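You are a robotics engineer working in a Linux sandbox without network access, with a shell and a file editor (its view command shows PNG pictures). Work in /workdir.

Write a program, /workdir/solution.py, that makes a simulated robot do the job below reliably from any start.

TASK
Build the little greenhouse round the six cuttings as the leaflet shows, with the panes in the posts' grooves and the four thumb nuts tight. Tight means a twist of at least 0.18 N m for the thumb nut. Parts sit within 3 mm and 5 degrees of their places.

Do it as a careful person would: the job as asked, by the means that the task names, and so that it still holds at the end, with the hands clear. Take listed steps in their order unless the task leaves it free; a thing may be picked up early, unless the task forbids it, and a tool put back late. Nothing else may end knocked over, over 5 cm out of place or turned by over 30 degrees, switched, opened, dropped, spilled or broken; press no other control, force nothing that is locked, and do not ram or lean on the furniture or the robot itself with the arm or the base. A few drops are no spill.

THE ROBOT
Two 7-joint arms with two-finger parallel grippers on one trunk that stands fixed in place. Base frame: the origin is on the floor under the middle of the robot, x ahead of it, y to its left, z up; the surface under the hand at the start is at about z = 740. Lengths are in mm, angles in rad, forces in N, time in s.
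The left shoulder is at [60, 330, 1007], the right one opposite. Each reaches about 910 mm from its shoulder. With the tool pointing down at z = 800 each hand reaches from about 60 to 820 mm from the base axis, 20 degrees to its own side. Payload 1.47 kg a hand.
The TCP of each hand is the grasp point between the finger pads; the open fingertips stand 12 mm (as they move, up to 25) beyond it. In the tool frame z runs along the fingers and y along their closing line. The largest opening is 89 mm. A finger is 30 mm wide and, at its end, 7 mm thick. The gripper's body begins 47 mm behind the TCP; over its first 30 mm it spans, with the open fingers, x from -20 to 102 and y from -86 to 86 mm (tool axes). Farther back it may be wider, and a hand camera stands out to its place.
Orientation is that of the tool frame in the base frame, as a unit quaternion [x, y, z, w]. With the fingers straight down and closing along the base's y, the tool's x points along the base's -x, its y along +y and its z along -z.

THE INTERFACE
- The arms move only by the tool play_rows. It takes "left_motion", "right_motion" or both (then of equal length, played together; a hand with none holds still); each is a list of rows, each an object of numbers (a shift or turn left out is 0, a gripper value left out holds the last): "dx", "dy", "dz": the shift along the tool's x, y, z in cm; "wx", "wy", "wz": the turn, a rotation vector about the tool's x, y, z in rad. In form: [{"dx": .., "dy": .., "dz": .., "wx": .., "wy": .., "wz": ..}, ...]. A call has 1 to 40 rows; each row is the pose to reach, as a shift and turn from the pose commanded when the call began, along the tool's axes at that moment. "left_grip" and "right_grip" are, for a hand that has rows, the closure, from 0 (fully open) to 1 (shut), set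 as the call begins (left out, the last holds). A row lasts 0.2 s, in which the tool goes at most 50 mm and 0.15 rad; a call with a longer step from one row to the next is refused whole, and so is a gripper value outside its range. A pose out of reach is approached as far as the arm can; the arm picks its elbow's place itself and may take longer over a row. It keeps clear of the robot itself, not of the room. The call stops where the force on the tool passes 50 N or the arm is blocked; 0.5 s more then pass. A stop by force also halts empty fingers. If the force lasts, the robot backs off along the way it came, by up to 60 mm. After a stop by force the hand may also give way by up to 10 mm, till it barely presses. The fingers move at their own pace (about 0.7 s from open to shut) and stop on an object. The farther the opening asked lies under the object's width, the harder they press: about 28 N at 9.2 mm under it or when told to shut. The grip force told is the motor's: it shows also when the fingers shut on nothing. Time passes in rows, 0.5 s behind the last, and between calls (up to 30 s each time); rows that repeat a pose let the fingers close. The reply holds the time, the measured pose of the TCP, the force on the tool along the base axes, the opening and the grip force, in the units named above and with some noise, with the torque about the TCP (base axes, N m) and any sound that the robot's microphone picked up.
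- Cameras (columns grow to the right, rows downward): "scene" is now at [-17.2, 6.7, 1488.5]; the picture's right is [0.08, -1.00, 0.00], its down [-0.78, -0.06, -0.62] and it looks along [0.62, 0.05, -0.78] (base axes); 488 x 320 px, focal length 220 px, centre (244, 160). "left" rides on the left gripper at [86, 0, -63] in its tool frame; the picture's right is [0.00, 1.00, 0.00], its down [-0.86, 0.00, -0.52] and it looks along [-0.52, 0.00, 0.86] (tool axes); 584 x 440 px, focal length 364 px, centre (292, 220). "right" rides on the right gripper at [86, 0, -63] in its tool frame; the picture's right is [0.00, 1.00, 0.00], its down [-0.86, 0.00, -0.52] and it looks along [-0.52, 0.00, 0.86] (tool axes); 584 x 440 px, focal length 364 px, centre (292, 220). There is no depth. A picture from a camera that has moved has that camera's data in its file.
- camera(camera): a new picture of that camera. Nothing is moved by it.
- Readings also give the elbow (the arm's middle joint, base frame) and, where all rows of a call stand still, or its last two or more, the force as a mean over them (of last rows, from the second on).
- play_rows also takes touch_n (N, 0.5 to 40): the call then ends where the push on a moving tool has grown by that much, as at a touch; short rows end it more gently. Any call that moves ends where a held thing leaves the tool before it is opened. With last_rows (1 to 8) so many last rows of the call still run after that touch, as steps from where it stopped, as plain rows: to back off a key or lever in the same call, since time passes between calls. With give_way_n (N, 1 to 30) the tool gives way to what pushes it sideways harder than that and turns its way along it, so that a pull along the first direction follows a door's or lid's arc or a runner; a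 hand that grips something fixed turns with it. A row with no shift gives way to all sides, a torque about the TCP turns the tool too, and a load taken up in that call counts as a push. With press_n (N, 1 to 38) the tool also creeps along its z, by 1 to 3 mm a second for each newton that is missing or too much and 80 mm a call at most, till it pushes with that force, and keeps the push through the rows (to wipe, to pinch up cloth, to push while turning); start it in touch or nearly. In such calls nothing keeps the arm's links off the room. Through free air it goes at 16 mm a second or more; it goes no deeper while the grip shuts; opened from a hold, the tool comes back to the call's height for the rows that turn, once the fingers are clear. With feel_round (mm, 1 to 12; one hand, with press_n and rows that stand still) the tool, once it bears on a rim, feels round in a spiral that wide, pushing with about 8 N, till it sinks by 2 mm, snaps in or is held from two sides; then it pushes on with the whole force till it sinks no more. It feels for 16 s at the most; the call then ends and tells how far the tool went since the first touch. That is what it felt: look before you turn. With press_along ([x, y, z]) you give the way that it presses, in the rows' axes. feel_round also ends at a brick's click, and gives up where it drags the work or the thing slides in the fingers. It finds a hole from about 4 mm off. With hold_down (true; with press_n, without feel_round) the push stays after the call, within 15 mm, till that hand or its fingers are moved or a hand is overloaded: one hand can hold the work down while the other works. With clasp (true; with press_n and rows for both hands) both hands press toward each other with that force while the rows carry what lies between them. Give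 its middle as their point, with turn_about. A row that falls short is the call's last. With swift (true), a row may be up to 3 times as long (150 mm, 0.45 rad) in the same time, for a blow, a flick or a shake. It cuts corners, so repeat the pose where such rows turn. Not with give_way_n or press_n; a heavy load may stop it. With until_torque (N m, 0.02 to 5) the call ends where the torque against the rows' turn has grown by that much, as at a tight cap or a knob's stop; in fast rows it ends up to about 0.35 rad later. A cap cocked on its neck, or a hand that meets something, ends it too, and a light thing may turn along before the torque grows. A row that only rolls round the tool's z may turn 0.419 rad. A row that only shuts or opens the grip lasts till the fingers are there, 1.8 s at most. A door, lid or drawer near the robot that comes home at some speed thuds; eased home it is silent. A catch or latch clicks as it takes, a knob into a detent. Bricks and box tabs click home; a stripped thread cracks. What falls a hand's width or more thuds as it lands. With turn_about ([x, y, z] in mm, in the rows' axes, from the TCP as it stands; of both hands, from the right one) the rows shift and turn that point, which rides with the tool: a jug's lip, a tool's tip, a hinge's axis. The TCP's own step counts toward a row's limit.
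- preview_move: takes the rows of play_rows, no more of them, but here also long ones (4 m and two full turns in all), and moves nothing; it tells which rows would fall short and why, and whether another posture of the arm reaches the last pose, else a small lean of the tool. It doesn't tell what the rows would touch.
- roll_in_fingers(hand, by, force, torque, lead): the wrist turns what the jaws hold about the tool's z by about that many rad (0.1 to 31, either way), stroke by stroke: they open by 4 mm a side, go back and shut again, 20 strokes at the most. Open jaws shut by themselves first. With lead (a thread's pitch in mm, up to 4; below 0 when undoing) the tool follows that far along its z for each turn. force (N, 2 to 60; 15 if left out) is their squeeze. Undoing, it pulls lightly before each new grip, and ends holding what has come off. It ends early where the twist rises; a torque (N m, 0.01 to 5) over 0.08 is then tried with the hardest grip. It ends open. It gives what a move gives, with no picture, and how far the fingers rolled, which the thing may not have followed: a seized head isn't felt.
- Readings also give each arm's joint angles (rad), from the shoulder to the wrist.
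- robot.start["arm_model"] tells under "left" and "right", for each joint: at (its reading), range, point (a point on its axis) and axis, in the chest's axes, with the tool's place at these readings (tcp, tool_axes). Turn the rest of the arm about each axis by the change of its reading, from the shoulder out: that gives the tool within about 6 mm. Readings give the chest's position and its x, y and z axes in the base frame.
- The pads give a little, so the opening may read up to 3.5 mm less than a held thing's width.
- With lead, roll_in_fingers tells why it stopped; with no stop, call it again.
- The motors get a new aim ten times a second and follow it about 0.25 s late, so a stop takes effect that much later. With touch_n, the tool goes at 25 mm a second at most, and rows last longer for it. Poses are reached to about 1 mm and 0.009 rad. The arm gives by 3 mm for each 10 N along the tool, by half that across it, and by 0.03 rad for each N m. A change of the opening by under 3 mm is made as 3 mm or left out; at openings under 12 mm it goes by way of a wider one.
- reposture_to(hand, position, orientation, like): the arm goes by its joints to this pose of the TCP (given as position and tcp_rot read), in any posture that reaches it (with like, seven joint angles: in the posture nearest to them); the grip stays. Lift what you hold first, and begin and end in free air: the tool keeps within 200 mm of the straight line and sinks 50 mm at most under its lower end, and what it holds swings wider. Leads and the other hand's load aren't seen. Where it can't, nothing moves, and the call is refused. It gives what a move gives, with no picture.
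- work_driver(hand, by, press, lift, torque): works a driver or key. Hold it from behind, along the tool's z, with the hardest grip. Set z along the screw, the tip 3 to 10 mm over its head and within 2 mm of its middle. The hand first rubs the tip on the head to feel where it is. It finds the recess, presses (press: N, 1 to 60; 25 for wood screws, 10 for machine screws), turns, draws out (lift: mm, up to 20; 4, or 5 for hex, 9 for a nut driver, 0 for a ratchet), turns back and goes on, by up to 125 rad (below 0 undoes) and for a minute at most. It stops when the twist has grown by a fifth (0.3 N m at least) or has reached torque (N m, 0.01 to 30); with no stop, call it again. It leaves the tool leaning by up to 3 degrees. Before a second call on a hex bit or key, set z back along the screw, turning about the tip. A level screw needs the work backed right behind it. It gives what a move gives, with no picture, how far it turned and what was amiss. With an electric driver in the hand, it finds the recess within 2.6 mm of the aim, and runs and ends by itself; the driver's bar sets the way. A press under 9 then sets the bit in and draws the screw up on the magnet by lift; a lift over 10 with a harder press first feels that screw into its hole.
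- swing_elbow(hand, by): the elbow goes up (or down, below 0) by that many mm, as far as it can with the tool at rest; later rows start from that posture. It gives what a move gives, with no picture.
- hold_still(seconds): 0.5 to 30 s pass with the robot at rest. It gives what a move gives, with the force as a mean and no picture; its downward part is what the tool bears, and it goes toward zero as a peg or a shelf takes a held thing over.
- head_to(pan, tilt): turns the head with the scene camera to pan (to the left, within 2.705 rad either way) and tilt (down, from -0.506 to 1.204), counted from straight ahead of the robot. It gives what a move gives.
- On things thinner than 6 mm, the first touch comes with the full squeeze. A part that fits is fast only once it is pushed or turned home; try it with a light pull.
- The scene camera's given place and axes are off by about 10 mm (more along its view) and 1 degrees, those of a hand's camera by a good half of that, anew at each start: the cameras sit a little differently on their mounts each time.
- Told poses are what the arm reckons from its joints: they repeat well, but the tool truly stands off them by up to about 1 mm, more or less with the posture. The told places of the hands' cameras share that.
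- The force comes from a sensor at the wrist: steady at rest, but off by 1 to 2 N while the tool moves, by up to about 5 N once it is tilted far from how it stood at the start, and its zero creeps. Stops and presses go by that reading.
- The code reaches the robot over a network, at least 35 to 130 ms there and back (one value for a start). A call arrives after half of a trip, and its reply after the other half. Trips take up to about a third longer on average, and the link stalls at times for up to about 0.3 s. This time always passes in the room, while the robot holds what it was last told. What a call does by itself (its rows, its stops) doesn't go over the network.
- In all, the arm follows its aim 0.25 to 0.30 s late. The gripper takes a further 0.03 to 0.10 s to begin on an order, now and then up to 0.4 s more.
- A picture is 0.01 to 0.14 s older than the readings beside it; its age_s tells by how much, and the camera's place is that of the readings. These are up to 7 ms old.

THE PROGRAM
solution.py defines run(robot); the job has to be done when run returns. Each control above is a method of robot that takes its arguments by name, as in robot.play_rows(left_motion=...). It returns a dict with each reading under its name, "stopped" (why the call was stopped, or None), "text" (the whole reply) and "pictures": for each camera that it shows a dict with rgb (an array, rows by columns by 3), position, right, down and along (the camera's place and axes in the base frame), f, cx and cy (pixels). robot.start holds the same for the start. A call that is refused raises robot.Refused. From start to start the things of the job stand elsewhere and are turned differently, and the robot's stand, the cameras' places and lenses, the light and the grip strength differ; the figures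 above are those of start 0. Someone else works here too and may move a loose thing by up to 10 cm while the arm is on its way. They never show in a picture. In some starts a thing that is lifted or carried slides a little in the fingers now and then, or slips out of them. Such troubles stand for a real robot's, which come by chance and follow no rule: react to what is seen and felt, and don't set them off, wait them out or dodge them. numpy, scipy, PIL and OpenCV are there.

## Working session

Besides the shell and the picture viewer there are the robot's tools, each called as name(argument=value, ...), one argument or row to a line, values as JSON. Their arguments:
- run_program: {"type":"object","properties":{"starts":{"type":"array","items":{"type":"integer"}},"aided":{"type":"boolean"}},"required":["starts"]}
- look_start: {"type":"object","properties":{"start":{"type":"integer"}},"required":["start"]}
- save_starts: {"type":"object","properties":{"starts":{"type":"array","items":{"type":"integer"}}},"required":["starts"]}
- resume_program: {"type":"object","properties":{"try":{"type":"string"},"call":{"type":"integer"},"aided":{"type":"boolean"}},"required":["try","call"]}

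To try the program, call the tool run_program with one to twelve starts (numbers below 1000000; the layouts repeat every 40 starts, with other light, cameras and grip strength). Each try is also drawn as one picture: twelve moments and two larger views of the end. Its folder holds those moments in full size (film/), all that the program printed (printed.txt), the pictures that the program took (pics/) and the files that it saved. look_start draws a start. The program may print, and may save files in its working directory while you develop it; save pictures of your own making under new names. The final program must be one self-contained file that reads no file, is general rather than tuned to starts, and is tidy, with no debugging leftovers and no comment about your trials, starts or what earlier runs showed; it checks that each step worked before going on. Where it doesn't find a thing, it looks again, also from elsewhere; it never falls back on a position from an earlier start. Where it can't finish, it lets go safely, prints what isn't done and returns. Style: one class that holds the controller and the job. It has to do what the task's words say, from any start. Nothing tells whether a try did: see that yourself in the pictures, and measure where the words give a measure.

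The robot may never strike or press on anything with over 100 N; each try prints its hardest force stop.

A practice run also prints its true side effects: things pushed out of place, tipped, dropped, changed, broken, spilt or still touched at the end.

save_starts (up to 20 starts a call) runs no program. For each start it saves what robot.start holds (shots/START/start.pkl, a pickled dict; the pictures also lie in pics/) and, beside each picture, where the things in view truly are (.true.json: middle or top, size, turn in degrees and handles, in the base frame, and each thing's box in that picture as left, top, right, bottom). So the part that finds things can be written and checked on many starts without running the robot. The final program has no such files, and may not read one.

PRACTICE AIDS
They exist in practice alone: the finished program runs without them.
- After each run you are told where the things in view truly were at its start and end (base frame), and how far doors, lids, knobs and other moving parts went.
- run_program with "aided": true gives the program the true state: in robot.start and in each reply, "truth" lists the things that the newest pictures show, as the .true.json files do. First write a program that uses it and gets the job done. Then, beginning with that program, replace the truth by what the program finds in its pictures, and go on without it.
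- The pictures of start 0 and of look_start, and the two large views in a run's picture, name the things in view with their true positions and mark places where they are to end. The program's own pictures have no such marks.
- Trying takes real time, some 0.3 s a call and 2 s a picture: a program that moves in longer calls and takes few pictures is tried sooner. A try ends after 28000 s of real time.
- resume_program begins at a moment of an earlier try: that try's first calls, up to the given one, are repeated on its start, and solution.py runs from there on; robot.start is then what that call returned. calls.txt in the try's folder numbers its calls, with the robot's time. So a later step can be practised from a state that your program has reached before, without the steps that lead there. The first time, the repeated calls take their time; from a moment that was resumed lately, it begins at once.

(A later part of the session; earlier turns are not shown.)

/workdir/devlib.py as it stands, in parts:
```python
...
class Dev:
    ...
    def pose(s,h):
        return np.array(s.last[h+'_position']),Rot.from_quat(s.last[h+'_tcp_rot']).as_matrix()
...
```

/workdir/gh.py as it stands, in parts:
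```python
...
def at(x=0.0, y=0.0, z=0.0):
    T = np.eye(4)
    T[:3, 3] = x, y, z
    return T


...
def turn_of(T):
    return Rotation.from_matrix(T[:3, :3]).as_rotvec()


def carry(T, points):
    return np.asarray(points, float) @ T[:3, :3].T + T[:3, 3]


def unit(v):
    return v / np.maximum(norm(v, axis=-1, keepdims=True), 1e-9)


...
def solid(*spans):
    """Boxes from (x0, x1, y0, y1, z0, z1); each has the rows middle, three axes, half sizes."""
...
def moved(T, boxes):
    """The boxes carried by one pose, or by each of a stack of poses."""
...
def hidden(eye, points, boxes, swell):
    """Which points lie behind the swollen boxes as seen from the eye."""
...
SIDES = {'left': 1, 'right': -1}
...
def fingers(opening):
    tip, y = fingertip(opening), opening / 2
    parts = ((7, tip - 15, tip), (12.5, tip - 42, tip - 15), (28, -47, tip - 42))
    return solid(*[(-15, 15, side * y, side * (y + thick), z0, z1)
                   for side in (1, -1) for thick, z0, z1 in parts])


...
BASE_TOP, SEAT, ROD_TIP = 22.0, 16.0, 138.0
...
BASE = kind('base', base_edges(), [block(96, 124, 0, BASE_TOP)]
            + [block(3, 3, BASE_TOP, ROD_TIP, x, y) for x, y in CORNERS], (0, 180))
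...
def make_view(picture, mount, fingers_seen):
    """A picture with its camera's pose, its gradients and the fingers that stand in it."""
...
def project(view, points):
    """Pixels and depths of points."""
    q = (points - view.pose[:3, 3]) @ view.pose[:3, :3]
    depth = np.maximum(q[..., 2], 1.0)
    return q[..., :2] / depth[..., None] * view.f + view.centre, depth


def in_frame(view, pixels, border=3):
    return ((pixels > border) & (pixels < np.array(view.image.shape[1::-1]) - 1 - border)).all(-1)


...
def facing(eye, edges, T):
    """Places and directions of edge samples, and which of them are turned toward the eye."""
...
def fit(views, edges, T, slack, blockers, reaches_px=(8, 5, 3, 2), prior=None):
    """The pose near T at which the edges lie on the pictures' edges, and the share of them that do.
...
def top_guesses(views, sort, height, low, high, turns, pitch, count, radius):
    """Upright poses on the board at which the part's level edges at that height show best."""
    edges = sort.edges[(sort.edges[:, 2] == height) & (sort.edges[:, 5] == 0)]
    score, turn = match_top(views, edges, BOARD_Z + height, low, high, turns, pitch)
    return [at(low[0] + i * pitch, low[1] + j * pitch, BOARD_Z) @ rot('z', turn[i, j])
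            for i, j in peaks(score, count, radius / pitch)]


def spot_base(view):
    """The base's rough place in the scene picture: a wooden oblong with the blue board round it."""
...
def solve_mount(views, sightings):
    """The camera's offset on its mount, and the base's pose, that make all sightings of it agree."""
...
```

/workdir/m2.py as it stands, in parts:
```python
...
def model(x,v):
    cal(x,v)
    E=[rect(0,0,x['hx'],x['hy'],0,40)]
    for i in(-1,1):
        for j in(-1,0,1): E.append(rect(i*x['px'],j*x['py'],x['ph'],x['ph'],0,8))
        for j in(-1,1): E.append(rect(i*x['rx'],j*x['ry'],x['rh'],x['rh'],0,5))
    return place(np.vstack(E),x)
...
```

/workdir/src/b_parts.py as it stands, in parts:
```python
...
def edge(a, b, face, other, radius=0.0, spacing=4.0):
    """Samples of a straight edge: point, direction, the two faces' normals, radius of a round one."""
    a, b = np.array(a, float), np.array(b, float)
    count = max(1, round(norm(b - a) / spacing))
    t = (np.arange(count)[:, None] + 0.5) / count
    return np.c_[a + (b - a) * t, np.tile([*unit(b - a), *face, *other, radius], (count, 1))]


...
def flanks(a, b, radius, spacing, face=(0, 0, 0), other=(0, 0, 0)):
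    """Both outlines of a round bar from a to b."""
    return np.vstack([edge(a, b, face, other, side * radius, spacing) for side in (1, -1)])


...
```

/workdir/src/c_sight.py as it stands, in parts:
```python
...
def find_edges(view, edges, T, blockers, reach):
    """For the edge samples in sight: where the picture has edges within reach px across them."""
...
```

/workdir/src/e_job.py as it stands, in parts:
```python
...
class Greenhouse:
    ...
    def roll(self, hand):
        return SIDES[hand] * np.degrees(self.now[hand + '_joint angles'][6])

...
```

run_program(
  starts=[43,53,64,68,77,57,73,79],
  aided=true,
)

```text
start 43: the program ran to its end; ended at 80 s after 48 calls; force stops 0; side effects: none; picture: runs/012_start43/film.png
truly, at the start (base frame, mm): cocoon cutting middle [546.0, -219.0, 791.0], turned 6.0 degrees; cocoon cutting middle [569.0, -318.0, 791.0], turned -103.0 degrees; cocoon cutting middle [739.0, -399.0, 791.0], turned 53.0 degrees; cocoon cutting middle [678.0, -179.0, 791.0], turned -9.0 degrees; cocoon cutting middle [541.0, -486.0, 763.0], turned 94.0 degrees; cocoon cutting middle [636.0, -288.0, 791.0], turned -83.0 degrees; corner post middle [580.0, 420.0, 799.0], turned 0.0 degrees; corner post middle [580.0, 358.0, 799.0], turned -180.0 degrees; corner post middle [580.0, 296.0, 799.0], turned -90.0 degrees; corner post middle [580.0, 234.0, 799.0], turned 90.0 degrees; long pane middle [835.0, -285.0, 796.0], turned -90.0 degrees; long pane middle [790.0, -285.0, 796.0], turned -90.0 degrees; short pane middle [745.0, -285.0, 796.0], turned -90.0 degrees; short pane middle [700.0, -285.0, 796.0], turned -90.0 degrees; greenhouse roof middle [733.0, 244.0, 765.0], turned -1.0 degrees;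 thumb nut middle [503.0, -82.0, 751.0], turned 101.0 degrees
truly, at the end (base frame, mm): cocoon cutting middle [546.0, -219.0, 791.0], turned 6.0 degrees; cocoon cutting middle [569.0, -318.0, 791.0], turned -103.0 degrees; cocoon cutting middle [739.0, -399.0, 791.0], turned 53.0 degrees; cocoon cutting middle [678.0, -179.0, 791.0], turned -9.0 degrees; cocoon cutting middle [541.0, -486.0, 763.0], turned 94.0 degrees; cocoon cutting middle [636.0, -288.0, 791.0], turned -83.0 degrees; corner post middle [580.0, 420.0, 799.0], turned 0.0 degrees; corner post middle [580.0, 358.0, 799.0], turned -180.0 degrees; corner post middle [580.0, 296.0, 799.0], turned -90.0 degrees; corner post middle [580.0, 234.0, 799.0], turned 90.0 degrees; long pane middle [835.0, -285.0, 796.0], turned -90.0 degrees; long pane middle [790.0, -285.0, 796.0], turned -90.0 degrees; short pane middle [745.0, -285.0, 796.0], turned -90.0 degrees; short pane middle [700.0, -285.0, 796.0], turned -90.0 degrees; greenhouse roof middle [733.0, 244.0, 765.0], turned -1.0 degrees; thumb nut middle [503.0, -82.0, 751.0], turned 101.0 degrees
base [720.  20. 749.] 0.5786882481324679
16 79.6

start 53: the program ran to its end; ended at 71 s after 48 calls; force stops 0; side effects: none; picture: runs/012_start53/film.png
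truly, at the start (base frame, mm): cocoon cutting middle [467.0, -261.0, 791.0], turned -77.0 degrees; cocoon cutting middle [508.0, -137.0, 791.0], turned 12.0 degrees; cocoon cutting middle [509.0, -492.0, 772.0], turned -163.0 degrees; cocoon cutting middle [653.0, -407.0, 791.0], turned 158.0 degrees; cocoon cutting middle [569.0, -271.0, 791.0], turned -169.0 degrees; cocoon cutting middle [561.0, -369.0, 791.0], turned 123.0 degrees; corner post middle [530.0, 420.0, 799.0], turned 0.0 degrees; corner post middle [530.0, 358.0, 799.0], turned -180.0 degrees; corner post middle [530.0, 296.0, 799.0], turned -90.0 degrees; corner post middle [530.0, 234.0, 799.0], turned 90.0 degrees; long pane middle [785.0, -285.0, 796.0], turned -90.0 degrees; long pane middle [740.0, -285.0, 796.0], turned -90.0 degrees; short pane middle [695.0, -285.0, 796.0], turned -90.0 degrees; short pane middle [650.0, -285.0, 796.0], turned -90.0 degrees; greenhouse roof middle [743.0, 379.0, 765.0], turned -95.0 degrees; thumb nut middle [463.0, -4.0, 755.0], turned 46.0 degrees
truly, at the end (base frame, mm): cocoon cutting middle [467.0, -261.0, 791.0], turned -77.0 degrees; cocoon cutting middle [508.0, -137.0, 791.0], turned 12.0 degrees; cocoon cutting middle [509.0, -492.0, 772.0], turned -163.0 degrees; cocoon cutting middle [653.0, -407.0, 791.0], turned 158.0 degrees; cocoon cutting middle [569.0, -271.0, 791.0], turned -169.0 degrees; cocoon cutting middle [561.0, -369.0, 791.0], turned 123.0 degrees; corner post middle [530.0, 420.0, 799.0], turned 0.0 degrees; corner post middle [530.0, 358.0, 799.0], turned -180.0 degrees; corner post middle [530.0, 296.0, 799.0], turned -90.0 degrees; corner post middle [530.0, 234.0, 799.0], turned 90.0 degrees; long pane middle [785.0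, -285.0, 796.0], turned -90.0 degrees; long pane middle [740.0, -285.0, 796.0], turned -90.0 degrees; short pane middle [695.0, -285.0, 796.0], turned -90.0 degrees; short pane middle [650.0, -285.0, 796.0], turned -90.0 degrees; greenhouse roof middle [743.0, 379.0, 765.0], turned -95.0 degrees; thumb nut middle [463.0, -4.0, 755.0], turned 46.0 degrees
base [652.  24. 749.] 0.7630725476547964
16 71.3

start 64: the program ran to its end; ended at 72 s after 48 calls; force stops 0; side effects: none; picture: runs/012_start64/film.png
truly, at the start (base frame, mm): cocoon cutting middle [528.0, -313.0, 791.0], turned -126.0 degrees; cocoon cutting middle [524.0, -72.0, 791.0], turned -169.0 degrees; cocoon cutting middle [745.0, -413.0, 785.0], turned 30.0 degrees; cocoon cutting middle [543.0, 65.0, 791.0], turned 128.0 degrees; cocoon cutting middle [605.0, -326.0, 791.0], turned -5.0 degrees; cocoon cutting middle [648.0, -410.0, 786.0], turned 44.0 degrees; corner post middle [580.0, 470.0, 799.0], turned 0.0 degrees; corner post middle [580.0, 408.0, 799.0], turned -180.0 degrees; corner post middle [580.0, 346.0, 799.0], turned -90.0 degrees; corner post middle [580.0, 284.0, 799.0], turned 90.0 degrees; long pane middle [835.0, -235.0, 796.0], turned -90.0 degrees; long pane middle [790.0, -235.0, 796.0], turned -90.0 degrees; short pane middle [745.0, -235.0, 796.0], turned -90.0 degrees; short pane middle [700.0, -235.0, 796.0], turned -90.0 degrees; greenhouse roof middle [818.0, 432.0, 765.0], turned -165.0 degrees; thumb nut middle [502.0, 324.0, 750.0], turned -26.0 degrees
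truly, at the end (base frame, mm): cocoon cutting middle [528.0, -313.0, 791.0], turned -126.0 degrees; cocoon cutting middle [524.0, -72.0, 791.0], turned -169.0 degrees; cocoon cutting middle [745.0, -413.0, 785.0], turned 30.0 degrees; cocoon cutting middle [543.0, 65.0, 791.0], turned 128.0 degrees; cocoon cutting middle [605.0, -326.0, 791.0], turned -5.0 degrees; cocoon cutting middle [648.0, -410.0, 786.0], turned 44.0 degrees; corner post middle [580.0, 470.0, 799.0], turned 0.0 degrees; corner post middle [580.0, 408.0, 799.0], turned -180.0 degrees; corner post middle [580.0, 346.0, 799.0], turned -90.0 degrees; corner post middle [580.0, 284.0, 799.0], turned 90.0 degrees; long pane middle [835.0, -235.0, 796.0], turned -90.0 degrees; long pane middle [790.0, -235.0, 796.0], turned -90.0 degrees; short pane middle [745.0, -235.0, 796.0], turned -90.0 degrees; short pane middle [700.0, -235.0, 796.0], turned -90.0 degrees; greenhouse roof middle [818.0, 432.0, 765.0], turned -165.0 degrees; thumb nut middle [624.0, 449.0, 755.0], turned -102.0 degrees
base [708.  80. 749.] 0.7484487445692194
17 72.4

start 68: the program ran to its end; ended at 72 s after 48 calls; force stops 0; side effects: none; picture: runs/012_start68/film.png
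truly, at the start (base frame, mm): cocoon cutting middle [477.0, -101.0, 791.0], turned 72.0 degrees; cocoon cutting middle [513.0, -429.0, 763.0], turned 14.0 degrees; cocoon cutting middle [368.0, 15.0, 791.0], turned 99.0 degrees; cocoon cutting middle [388.0, -231.0, 791.0], turned -138.0 degrees; cocoon cutting middle [767.0, -237.0, 791.0], turned 3.0 degrees; cocoon cutting middle [595.0, -376.0, 791.0], turned -24.0 degrees; corner post middle [430.0, 470.0, 799.0], turned 0.0 degrees; corner post middle [430.0, 408.0, 799.0], turned 180.0 degrees; corner post middle [430.0, 346.0, 799.0], turned -90.0 degrees; corner post middle [430.0, 284.0, 799.0], turned 90.0 degrees; long pane middle [685.0, -235.0, 796.0], turned -90.0 degrees; long pane middle [640.0, -235.0, 796.0], turned -90.0 degrees; short pane middle [595.0, -235.0, 796.0], turned -90.0 degrees; short pane middle [550.0, -235.0, 796.0], turned -90.0 degrees; greenhouse roof middle [609.0, 455.0, 765.0], turned -37.0 degrees; thumb nut middle [354.0, 406.0, 752.0], turned -71.0 degrees
truly, at the end (base frame, mm): cocoon cutting middle [477.0, -101.0, 791.0], turned 72.0 degrees; cocoon cutting middle [513.0, -429.0, 763.0], turned 14.0 degrees; cocoon cutting middle [368.0, 15.0, 791.0], turned 99.0 degrees; cocoon cutting middle [388.0, -231.0, 791.0], turned -138.0 degrees; cocoon cutting middle [767.0, -237.0, 791.0], turned 3.0 degrees; cocoon cutting middle [595.0, -376.0, 791.0], turned -24.0 degrees; corner post middle [430.0, 470.0, 799.0], turned 0.0 degrees; corner post middle [430.0, 408.0, 799.0], turned 180.0 degrees; corner post middle [430.0, 346.0, 799.0], turned -90.0 degrees; corner post middle [430.0, 284.0, 799.0], turned 90.0 degrees; long pane middle [685.0, -235.0, 796.0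], turned -90.0 degrees; long pane middle [640.0, -235.0, 796.0], turned -90.0 degrees; short pane middle [595.0, -235.0, 796.0], turned -90.0 degrees; short pane middle [550.0, -235.0, 796.0], turned -90.0 degrees; greenhouse roof middle [609.0, 455.0, 765.0], turned -37.0 degrees; thumb nut middle [354.0, 406.0, 752.0], turned -71.0 degrees
base [560.  92. 749.] 0.6872245619304274
16 71.8

start 77: the program ran to its end; ended at 73 s after 48 calls; force stops 0; side effects: none; picture: runs/012_start77/film.png
truly, at the start (base frame, mm): cocoon cutting middle [477.0, -328.0, 791.0], turned -15.0 degrees; cocoon cutting middle [478.0, -241.0, 791.0], turned 25.0 degrees; cocoon cutting middle [548.0, -429.0, 763.0], turned -82.0 degrees; cocoon cutting middle [582.0, -210.0, 791.0], turned -21.0 degrees; cocoon cutting middle [677.0, -117.0, 791.0], turned -51.0 degrees; cocoon cutting middle [629.0, -433.0, 771.0], turned 74.0 degrees; corner post middle [530.0, 470.0, 799.0], turned 0.0 degrees; corner post middle [530.0, 408.0, 799.0], turned -180.0 degrees; corner post middle [530.0, 346.0, 799.0], turned -90.0 degrees; corner post middle [530.0, 284.0, 799.0], turned 90.0 degrees; long pane middle [785.0, -235.0, 796.0], turned -90.0 degrees; long pane middle [740.0, -235.0, 796.0], turned -90.0 degrees; short pane middle [695.0, -235.0, 796.0], turned -90.0 degrees; short pane middle [650.0, -235.0, 796.0], turned -90.0 degrees; greenhouse roof middle [708.0, 412.0, 765.0], turned -179.0 degrees; thumb nut middle [480.0, 163.0, 755.0], turned 44.0 degrees
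truly, at the end (base frame, mm): cocoon cutting middle [477.0, -328.0, 791.0], turned -15.0 degrees; cocoon cutting middle [478.0, -241.0, 791.0], turned 25.0 degrees; cocoon cutting middle [548.0, -429.0, 763.0], turned -82.0 degrees; cocoon cutting middle [582.0, -210.0, 791.0], turned -21.0 degrees; cocoon cutting middle [677.0, -117.0, 791.0], turned -51.0 degrees; cocoon cutting middle [629.0, -433.0, 771.0], turned 74.0 degrees; corner post middle [530.0, 470.0, 799.0], turned 0.0 degrees; corner post middle [530.0, 408.0, 799.0], turned -180.0 degrees; corner post middle [530.0, 346.0, 799.0], turned -90.0 degrees; corner post middle [530.0, 284.0, 799.0], turned 90.0 degrees; long pane middle [785.0, -235.0, 796.0], turned -90.0 degrees; long pane middle [740.0, -235.0, 796.0], turned -90.0 degrees; short pane middle [695.0, -235.0, 796.0], turned -90.0 degrees; short pane middle [650.0, -235.0, 796.0], turned -90.0 degrees; greenhouse roof middle [708.0, 412.0, 765.0], turned -179.0 degrees; thumb nut middle [480.0, 163.0, 755.0], turned 44.0 degrees
base [660.  60. 749.] 0.6876245894039079
16 73.4

start 57: the program ran to its end; ended at 75 s after 48 calls; force stops 0; side effects: none; picture: runs/012_start57/film.png
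truly, at the start (base frame, mm): cocoon cutting middle [502.0, -66.0, 791.0], turned -27.0 degrees; cocoon cutting middle [772.0, -51.0, 791.0], turned 99.0 degrees; cocoon cutting middle [492.0, -304.0, 791.0], turned -153.0 degrees; cocoon cutting middle [683.0, -297.0, 791.0], turned -2.0 degrees; cocoon cutting middle [613.0, -73.0, 791.0], turned -153.0 degrees; cocoon cutting middle [867.0, -163.0, 791.0], turned 121.0 degrees; corner post middle [530.0, 520.0, 799.0], turned 0.0 degrees; corner post middle [530.0, 458.0, 799.0], turned -180.0 degrees; corner post middle [530.0, 396.0, 799.0], turned -90.0 degrees; corner post middle [530.0, 334.0, 799.0], turned 90.0 degrees; long pane middle [785.0, -185.0, 796.0], turned -90.0 degrees; long pane middle [740.0, -185.0, 796.0], turned -90.0 degrees; short pane middle [695.0, -185.0, 796.0], turned -90.0 degrees; short pane middle [650.0, -185.0, 796.0], turned -90.0 degrees; greenhouse roof middle [708.0, 510.0, 765.0], turned -16.0 degrees; thumb nut middle [681.0, 312.0, 755.0], turned -34.0 degrees
truly, at the end (base frame, mm): cocoon cutting middle [502.0, -66.0, 791.0], turned -27.0 degrees; cocoon cutting middle [772.0, -51.0, 791.0], turned 99.0 degrees; cocoon cutting middle [492.0, -304.0, 791.0], turned -153.0 degrees; cocoon cutting middle [683.0, -297.0, 791.0], turned -2.0 degrees; cocoon cutting middle [613.0, -73.0, 791.0], turned -153.0 degrees; cocoon cutting middle [867.0, -163.0, 791.0], turned 121.0 degrees; corner post middle [530.0, 520.0, 799.0], turned 0.0 degrees; corner post middle [530.0, 458.0, 799.0], turned -180.0 degrees; corner post middle [530.0, 396.0, 799.0], turned -90.0 degrees; corner post middle [530.0, 334.0, 799.0], turned 90.0 degrees; long pane middle [785.0, -185.0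, 796.0], turned -90.0 degrees; long pane middle [740.0, -185.0, 796.0], turned -90.0 degrees; short pane middle [695.0, -185.0, 796.0], turned -90.0 degrees; short pane middle [650.0, -185.0, 796.0], turned -90.0 degrees; greenhouse roof middle [708.0, 510.0, 765.0], turned -16.0 degrees; thumb nut middle [681.0, 312.0, 755.0], turned -34.0 degrees
base [636. 112. 749.] 0.7853086208046177
16 74.8

start 73: the program ran to its end; ended at 74 s after 48 calls; force stops 0; side effects: none; picture: runs/012_start73/film.png
truly, at the start (base frame, mm): cocoon cutting middle [462.0, -230.0, 791.0], turned 38.0 degrees; cocoon cutting middle [429.0, -465.0, 785.0], turned 30.0 degrees; cocoon cutting middle [391.0, -274.0, 791.0], turned -98.0 degrees; cocoon cutting middle [592.0, -166.0, 791.0], turned 68.0 degrees; cocoon cutting middle [494.0, -463.0, 785.0], turned -124.0 degrees; cocoon cutting middle [516.0, -154.0, 791.0], turned 166.0 degrees; corner post middle [430.0, 420.0, 799.0], turned 0.0 degrees; corner post middle [430.0, 358.0, 799.0], turned -180.0 degrees; corner post middle [430.0, 296.0, 799.0], turned -90.0 degrees; corner post middle [430.0, 234.0, 799.0], turned 90.0 degrees; long pane middle [685.0, -285.0, 796.0], turned -90.0 degrees; long pane middle [640.0, -285.0, 796.0], turned -90.0 degrees; short pane middle [595.0, -285.0, 796.0], turned -90.0 degrees; short pane middle [550.0, -285.0, 796.0], turned -90.0 degrees; greenhouse roof middle [638.0, 400.0, 765.0], turned 53.0 degrees; thumb nut middle [388.0, 304.0, 755.0], turned 157.0 degrees
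truly, at the end (base frame, mm): cocoon cutting middle [462.0, -230.0, 791.0], turned 38.0 degrees; cocoon cutting middle [429.0, -465.0, 785.0], turned 30.0 degrees; cocoon cutting middle [391.0, -274.0, 791.0], turned -98.0 degrees; cocoon cutting middle [592.0, -166.0, 791.0], turned 68.0 degrees; cocoon cutting middle [494.0, -463.0, 785.0], turned -124.0 degrees; cocoon cutting middle [516.0, -154.0, 791.0], turned 166.0 degrees; corner post middle [430.0, 420.0, 799.0], turned 0.0 degrees; corner post middle [430.0, 358.0, 799.0], turned -180.0 degrees; corner post middle [430.0, 296.0, 799.0], turned -90.0 degrees; corner post middle [430.0, 234.0, 799.0], turned 90.0 degrees; long pane middle [685.0, -285.0, 796.0], turned -90.0 degrees; long pane middle [640.0, -285.0, 796.0], turned -90.0 degrees; short pane middle [595.0, -285.0, 796.0], turned -90.0 degrees; short pane middle [550.0, -285.0, 796.0], turned -90.0 degrees; greenhouse roof middle [638.0, 400.0, 765.0], turned 53.0 degrees; thumb nut middle [388.0, 304.0, 755.0], turned 157.0 degrees
base [564.  12. 749.] 0.5919831876499981
16 73.9

start 79: the program ran to its end; ended at 76 s after 48 calls; force stops 0; side effects: none; picture: runs/012_start79/film.png
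truly, at the start (base frame, mm): cocoon cutting middle [554.0, -371.0, 791.0], turned -73.0 degrees; cocoon cutting middle [526.0, -131.0, 791.0], turned 87.0 degrees; cocoon cutting middle [527.0, -591.0, 773.0], turned -15.0 degrees; cocoon cutting middle [633.0, -305.0, 791.0], turned -180.0 degrees; cocoon cutting middle [711.0, -518.0, 791.0], turned -16.0 degrees; cocoon cutting middle [624.0, -517.0, 791.0], turned 47.0 degrees; corner post middle [580.0, 320.0, 799.0], turned 0.0 degrees; corner post middle [580.0, 258.0, 799.0], turned -180.0 degrees; corner post middle [580.0, 196.0, 799.0], turned -90.0 degrees; corner post middle [580.0, 134.0, 799.0], turned 90.0 degrees; long pane middle [835.0, -385.0, 796.0], turned -90.0 degrees; long pane middle [790.0, -385.0, 796.0], turned -90.0 degrees; short pane middle [745.0, -385.0, 796.0], turned -90.0 degrees; short pane middle [700.0, -385.0, 796.0], turned -90.0 degrees; greenhouse roof middle [745.0, 215.0, 765.0], turned -90.0 degrees; thumb nut middle [622.0, 243.0, 755.0], turned -20.0 degrees
truly, at the end (base frame, mm): cocoon cutting middle [554.0, -371.0, 791.0], turned -73.0 degrees; cocoon cutting middle [526.0, -131.0, 791.0], turned 87.0 degrees; cocoon cutting middle [527.0, -591.0, 773.0], turned -15.0 degrees; cocoon cutting middle [633.0, -305.0, 791.0], turned -180.0 degrees; cocoon cutting middle [711.0, -518.0, 791.0], turned -16.0 degrees; cocoon cutting middle [624.0, -517.0, 791.0], turned 47.0 degrees; corner post middle [580.0, 320.0, 799.0], turned 0.0 degrees; corner post middle [580.0, 258.0, 799.0], turned -180.0 degrees; corner post middle [580.0, 196.0, 799.0], turned -90.0 degrees; corner post middle [580.0, 134.0, 799.0], turned 90.0 degrees; long pane middle [835.0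, -385.0, 796.0], turned -90.0 degrees; long pane middle [790.0, -385.0, 796.0], turned -90.0 degrees; short pane middle [745.0, -385.0, 796.0], turned -90.0 degrees; short pane middle [700.0, -385.0, 796.0], turned -90.0 degrees; greenhouse roof middle [745.0, 215.0, 765.0], turned -90.0 degrees; thumb nut middle [622.0, 243.0, 755.0], turned -20.0 degrees
base [720. -68. 749.] 0.368594045593483
17 76.3
```

```bash
cd /workdir; cat > off.py <<'E'
import pickle,glob,time,sys
from gh import *
RUNS=sorted(glob.glob('runs/01[12]_*'))
def load(run):
    d=pickle.load(open(run+'/data.pkl','rb')); V=[]
    for r in d['rec']:
        if r['hand']=='scene': sc=make_view(r['pic'],at(),solid()); continue
        v=make_view(r['pic'],at(),moved(r['tcp'],fingers(r['w']))); v.hand=r['hand']; v.tag=r['tag']; v.tcp=r['tcp']; v.q=r['q']; V.append(v)
    return sc,V,d['truth']
def calib(sc,V,verbose=False):
    B0,_=spot_base(sc); out={}
    for h in SIDES:
        vs=[v for v in V if v.hand==h and v.tag=='cal']; S=[]; qs=[]
        for v in vs:
            T=top_guesses([v],BASE,BASE_TOP,B0[:2,3]-230,B0[:2,3]+230,range(-12,13,2),2.0,1,50)[0]
            T,q=fit([v],BASE.edges,T,(20,20,20,3,3,3),solid()); S.append(T); qs.append(q)
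        M,B,e=solve_mount(vs,S)
        for v in V:
            if v.hand==h: v.pose=v.told@M
        out[h]=(M,B)
        if verbose: print(h,np.round(qs,2),'M',M[:3,3].round(1),np.degrees(turn_of(M)).round(2),'B',B[:3,3].round(1),np.degrees(turn_of(B)).round(2),'e %.2f'%e)
    return out
def draw(v,items,k=1,box=None):
    im=cv2.resize(np.clip(v.image,0,255).astype('u1'),None,fx=k,fy=k,interpolation=cv2.INTER_CUBIC)
    for edges,T in items:
        P,_,s=facing(v.pose[:3,3],edges,T)
        for u in project(v,P[s])[0]:
            if abs(u).max()<3000: cv2.circle(im,tuple(np.round(((u+.5)*k-.5)*16).astype(int).tolist()),10,(255,0,0),-1,cv2.LINE_AA,4)
    return im if box is None else im[box[1]*k:box[3]*k,box[0]*k:box[2]*k]
def crop(v,items,P,r=45,k=3):
    u=project(v,np.array(P,float))[0].round().astype(int)
    if not in_frame(v,u,10): return None
    im=np.pad(draw(v,items,k),((r*k,r*k),(r*k,r*k),(0,0))); return im[u[1]*k:(u[1]+2*r)*k,u[0]*k:(u[0]+2*r)*k]
def save(f,ims,cols=2):
    ims=[i for i in ims if i is not None]
    h=max(i.shape[0] for i in ims); w=max(i.shape[1] for i in ims); W=np.zeros((h*((len(ims)+cols-1)//cols),w*cols,3),'u1')
    for i,im in enumerate(ims): W[i//cols*h:i//cols*h+im.shape[0],i%cols*w:i%cols*w+im.shape[1]]=im
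    cv2.imwrite(f,W[:,:,::-1])
if __name__=='__main__':
    for run in RUNS:
        sc,V,tr=load(run); t=time.time(); print(run); calib(sc,V,True)
    print(time.time()-t)
E
python3 off.py
```

```text
runs/011_start0
left [0.8  0.8  0.81 0.82 0.82] M [ 2.2 -3.3  2.1] [-0.31 -0.24 -0.04] B [615.4  65.8 749. ] [-0.   -0.02  0.2 ] e 0.12
right [0.82 0.81 0.81 0.81 0.81] M [-0.6 -0.6 -5.4] [0.02 0.08 0.17] B [618.   64.7 748.9] [-0.01 -0.13  0.33] e 0.47
runs/011_start18
left [0.8  0.77 0.8  0.78 0.79] M [1.6 0.7 3.7] [ 0.6  -0.03 -0.08] B [714.9  65.  749. ] [ 0.03 -0.   -0.47] e 0.28
right [0.79 0.79 0.79 0.8  0.79] M [-2.9  0.   9.6] [-0.15  0.02  0.43] B [715.   65.7 749. ] [ 0.   -0.02  0.25] e 0.29
runs/012_start43
left [0.81 0.81 0.81 0.79 0.8 ] M [-0.2  0.4  9.6] [-0.34 -0.08  0.19] B [715.1  15.6 749.1] [-0.   -0.01  0.3 ] e 0.21
right [0.8  0.8  0.79 0.8  0.79] M [ 2.6 -2.1  1.4] [0.61 0.11 0.07] B [713.9  15.4 748.9] [-0.    0.02  0.27] e 0.15
runs/012_start53
left [0.78 0.77 0.79 0.79 0.79] M [1.1 2.  5.5] [ 0.46 -0.44 -0.05] B [665.2  15.2 748.9] [0.02 0.01 0.03] e 0.46
right [0.81 0.8  0.79 0.81 0.8 ] M [-1.2 -2.  -4.5] [-0.59  0.61  0.22] B [664.7  15.1 748.8] [ 0.03 -0.02  0.14] e 0.31
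runs/012_start57
left [0.76 0.75 0.78 0.78 0.78] M [-0.4 -0.7  0.2] [ 0.35  0.02 -0.14] B [665.6 115.3 749. ] [ 0.02 -0.02  0.21] e 0.12
right [0.79 0.78 0.78 0.8  0.8 ] M [-5.6 -1.9  2.8] [-0.26  0.39 -0.01] B [665.  115.  748.9] [ 0.03 -0.03  0.06] e 0.30
runs/012_start64
left [0.76 0.76 0.77 0.75 0.76] M [-0.9  0.9  1.2] [-0.9   0.1  -0.31] B [714.3  65.9 749. ] [ 0.06 -0.01 -0.02] e 0.20
right [0.75 0.74 0.75 0.76 0.74] M [ 0.5 -3.8  2. ] [-0.1  -0.52 -0.38] B [715.4  65.6 749. ] [ 0.07  0.01 -0.14] e 0.24
runs/012_start68
left [0.79 0.78 0.8  0.8  0.8 ] M [ 2.9 -2.7 -8.6] [-0.17 -0.31 -0.01] B [565.8  65.2 749. ] [-0.02 -0.04  0.06] e 0.18
right [0.75 0.73 0.75 0.76 0.75] M [ 0.5 -3.7 14.1] [ 0.14 -0.18 -0.05] B [565.1  65.  749. ] [ 0.02 -0.02  0.17] e 0.15
runs/012_start73
left [0.78 0.75 0.78 0.79 0.78] M [  0.8  -5.  -12.1] [ 0.24 -0.32 -0.  ] B [564.6  16.  749. ] [ 0.01  0.01 -0.05] e 0.21
right [0.78 0.78 0.78 0.77 0.78] M [-0.1  0.5  5.6] [ 0.82  0.19 -0.16] B [565.1  15.8 749. ] [ 0.05 -0.    0.01] e 0.16
runs/012_start77
left [0.78 0.76 0.79 0.76 0.77] M [ 1.3 -5.  -6.6] [ 0.24 -0.39  0.04] B [665.6  64.6 748.9] [-0.03 -0.01 -0.23] e 0.21
right [0.77 0.78 0.77 0.78 0.79] M [-1.  -0.2  7.6] [-0.26 -0.08  0.27] B [664.   67.4 748.8] [ 0.   -0.03  0.47] e 0.24
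runs/012_start79
left [0.82 0.83 0.81 0.82 0.83] M [-1.8 -2.3 -3. ] [-0.04  0.09 -0.16] B [716.3 -84.1 748.9] [ 0.01 -0.03  0.17] e 0.25
right [0.8  0.8  0.81 0.81 0.82] M [ 1.9 -2.6  6.3] [-0.07 -0.4  -0.24] B [715.8 -84.2 749. ] [ 0.06 -0.05 -0.18] e 0.51
0.9594933986663818
```

```bash
cd /workdir; cat >> off.py <<'E'
import json
def loadpic(f,M,tcp=None,w=OPEN):
    j=json.load(open(f[:-4]+'.json')); j['rgb']=cv2.imread(f)[:,:,::-1]
    v=make_view(j,M,solid()); v.name=f; v.fingers=moved(v.told@inv(LENS),fingers(w)); v.tcp=v.told@inv(LENS); return v
LENS=at(86,0,-63); LENS[:3,:3]=np.array([[0,1,0],[-.857,0,-.515],[-.515,0,.857]]).T
E
cat > t2.py <<'E'
from off import *
sc,V,tr=load('runs/011_start0'); C=calib(sc,V)
W=[loadpic(f,C['left' if 'left' in f else 'right'][0]) for f in sorted(glob.glob('runs/00[46]_start0/pics/*_[lr]*.png')) if '/000_' not in f]
ims=[]
for t in tr:
    if 'cutt' in t['name'] and t['tilt']==0:
        T=at(*t['centre'][:2],749)@rot('z',t['yaw'])
        ws=sorted([w for w in W if in_frame(w,project(w,T[:3,3]+25*UP)[0],50)],key=lambda w:norm(w.pose[:3,3]-T[:3,3]))[:3]
        for w in ws: ims.append(crop(w,[],T[:3,3]+25*UP,60,3))
save('v/a.png',ims[:15],5)
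E
python3 t2.py
```

```text
(no output)
```

View /workdir/v/a.png

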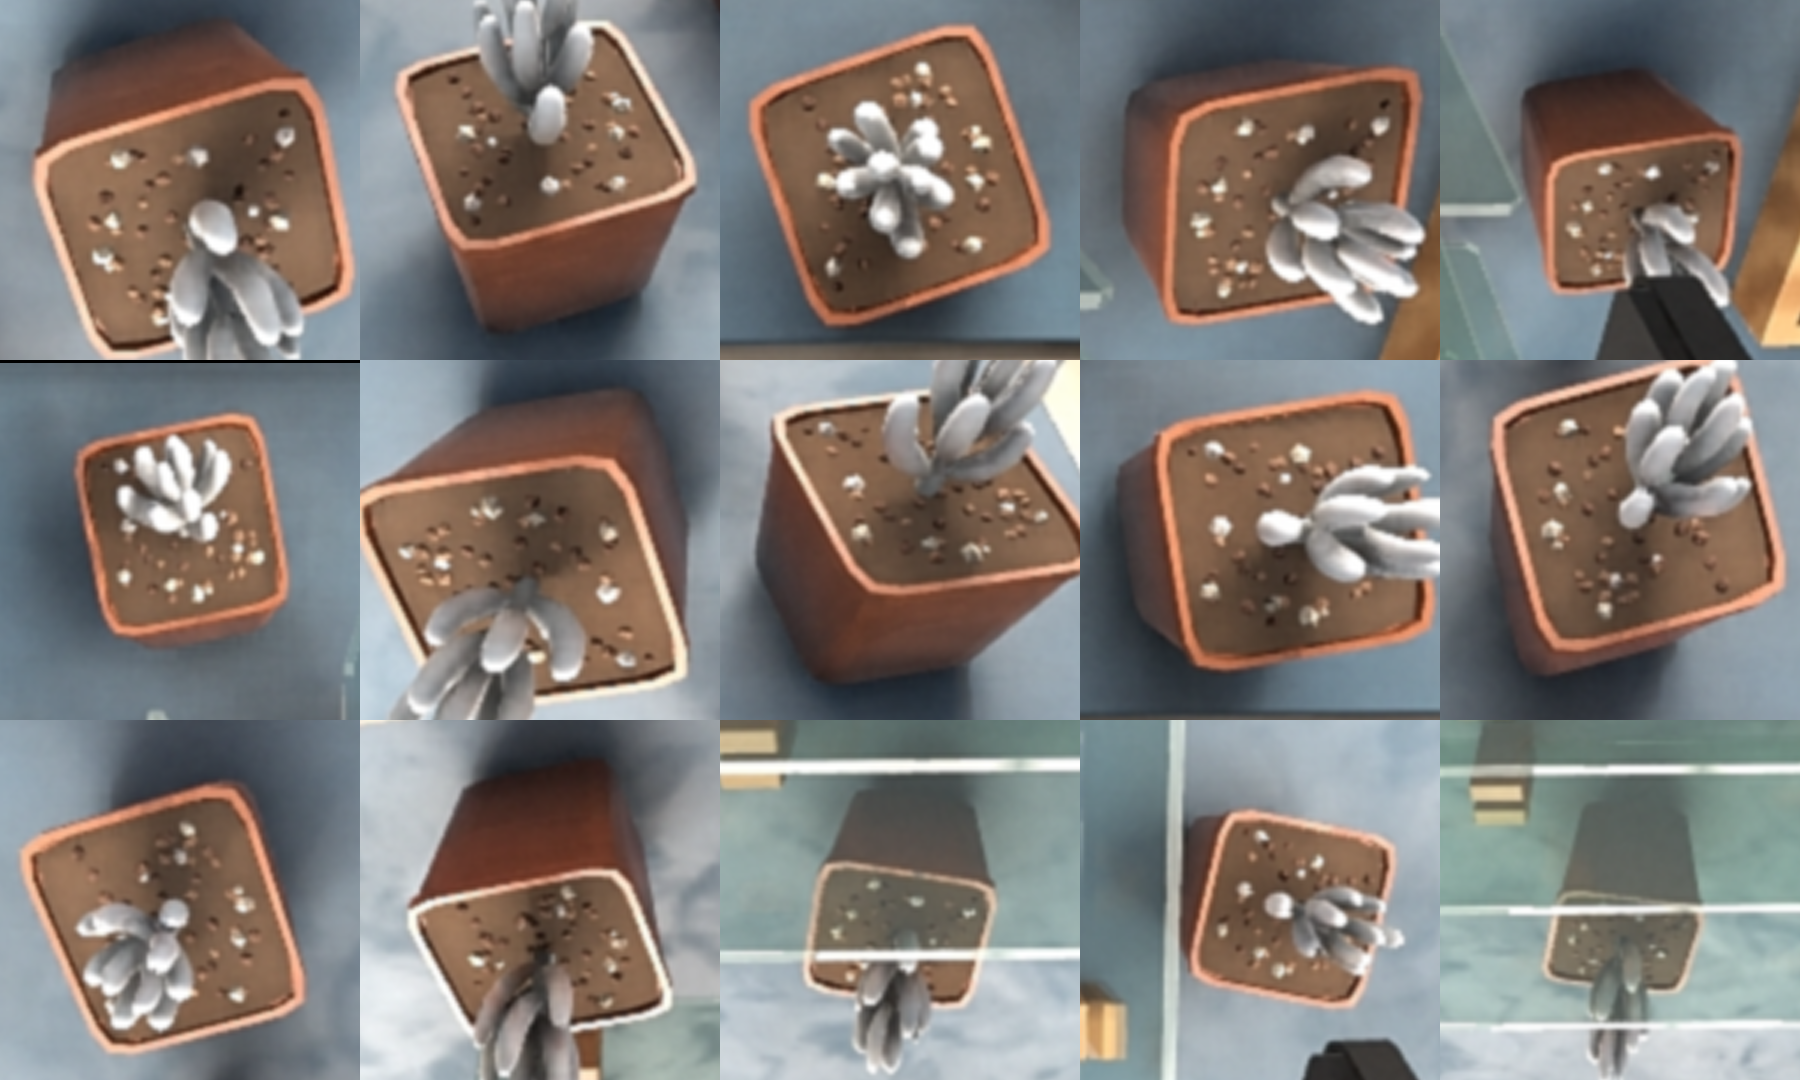

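```bash
cd /workdir; cat > t3.py <<'E'
from off import *
sc,V,tr=load('runs/011_start0'); C=calib(sc,V)
W=[loadpic(f,C['left' if 'left' in f else 'right'][0]) for f in sorted(glob.glob('runs/00[46]_start0/pics/*_[lr]*.png')) if '/000_' not in f]
def shapefit(model,x,items,slack,own=None):
    x=np.array(x,float)
    for reach in (4,3,2,2,2):
        E=model(x); obs=[]
        for it in items:
            it[0],q=fit(it[1],E,it[0],slack,solid(),(reach,))
            for v in it[1]:
                P,al,sh=facing(v.pose[:3,3],E,it[0]); px,_=project(v,P); sh&=in_frame(v,px); sh[sh]=~hidden(v.pose[:3,3],P[sh],v.fingers,1.2)
                s=find_edges(v,E,it[0],solid(),reach)
                if s is None: continue
                m=dot(px[sh],s.across)[:,None]-s.found; w=s.strength/(1+(m/(reach*.4))**2)**2; k=np.arange(len(m)),w.argmax(1)
                obs.append((v,it[0],sh,s.across,s.found[k],w[k]))
        def res(y):
            E=model(y); return np.concatenate([(dot(project(v,facing(v.pose[:3,3],E,T)[0][sh])[0],a)-f)*w**.5 for v,T,sh,a,f,w in obs])
        x=least_squares(res,x,diff_step=1e-3).x
    print(x.round(2),[ (it[0][:3,3].round(1).tolist()) for it in items]); return x
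def sq(h,e,a,c):
    q=np.array([h,e+1j*a,c+1j*c,a+1j*e]); w=np.concatenate([q*1j**k for k in range(4)]); return np.c_[w.real,w.imag]
def ol(c,z,face=UP,flare=0):
    rows=[]
    for i,((xa,ya),(xb,yb)) in enumerate(zip(c,np.roll(c,-1,0))):
        n=4 if abs(xa)<1e-6 or abs(ya)<1e-6 or abs(xb)<1e-6 or abs(yb)<1e-6 else 1
        rows.append(edge((xa,ya,z),(xb,yb,z),face,unit(np.array([yb-ya,xa-xb,0.]))-flare*UP,spacing=np.hypot(xb-xa,yb-ya)/n))
    return np.vstack(rows)
def pot(x):
    h,e,c,z,inn,b,top,cb=x; s=sq(h,e,18.5,c)
    rows=[ol(s,z),ol((s*inn)[::-1],z),ol(s*b,0,-UP,.12)]
    for k in range(4):
        T=rot('z',90*k); a0,a1=carry(T,[(cb,cb,3),(top,top,36)]); rows.append(flanks(a0,a1,6,5.6))
    return np.vstack(rows)
if __name__=='__main__':
  items=[]
  for t in tr:
    if 'cutt' in t['name'] and t['tilt']==0:
        T=at(*t['centre'][:2],749)@rot('z',t['yaw'])
        ws=sorted([w for w in W if in_frame(w,project(w,T[:3,3]+25*UP)[0],50) and 'right' in w.name],key=lambda w:norm(w.pose[:3,3]-T[:3,3]))[:6]
        for w in ws:
            if norm(w.pose[:3,3]-T[:3,3])<330 and t['centre'][0]<700: items.append([T,[w]])
  x=shapefit(pot,(23,22.3,21,42,.92,.8,16,12.5),items,(3,3,.05,.02,.02,3))
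  save('v/a.png',[crop(it[1][0],[(pot(x),it[0])],it[0][:3,3]+25*UP,60,3) for it in items[:15]],5)
E
python3 t3.py
```

```text
[22.8  22.55 20.72 41.86  0.93  0.79 16.04 12.07] [[448.5, -221.6, 749.0], [447.5, -221.9, 749.0], [447.9, -222.4, 749.0], [647.5, -116.2, 749.0], [646.7, -115.1, 749.0], [648.2, -114.8, 749.0], [450.9, -320.6, 749.0], [451.3, -319.6, 749.0], [451.8, -321.2, 749.0], [534.4, -281.1, 749.0], [535.6, -280.7, 749.0], [535.0, -280.7, 749.0], [535.8, -280.9, 749.0], [534.4, -281.4, 749.0]]
```

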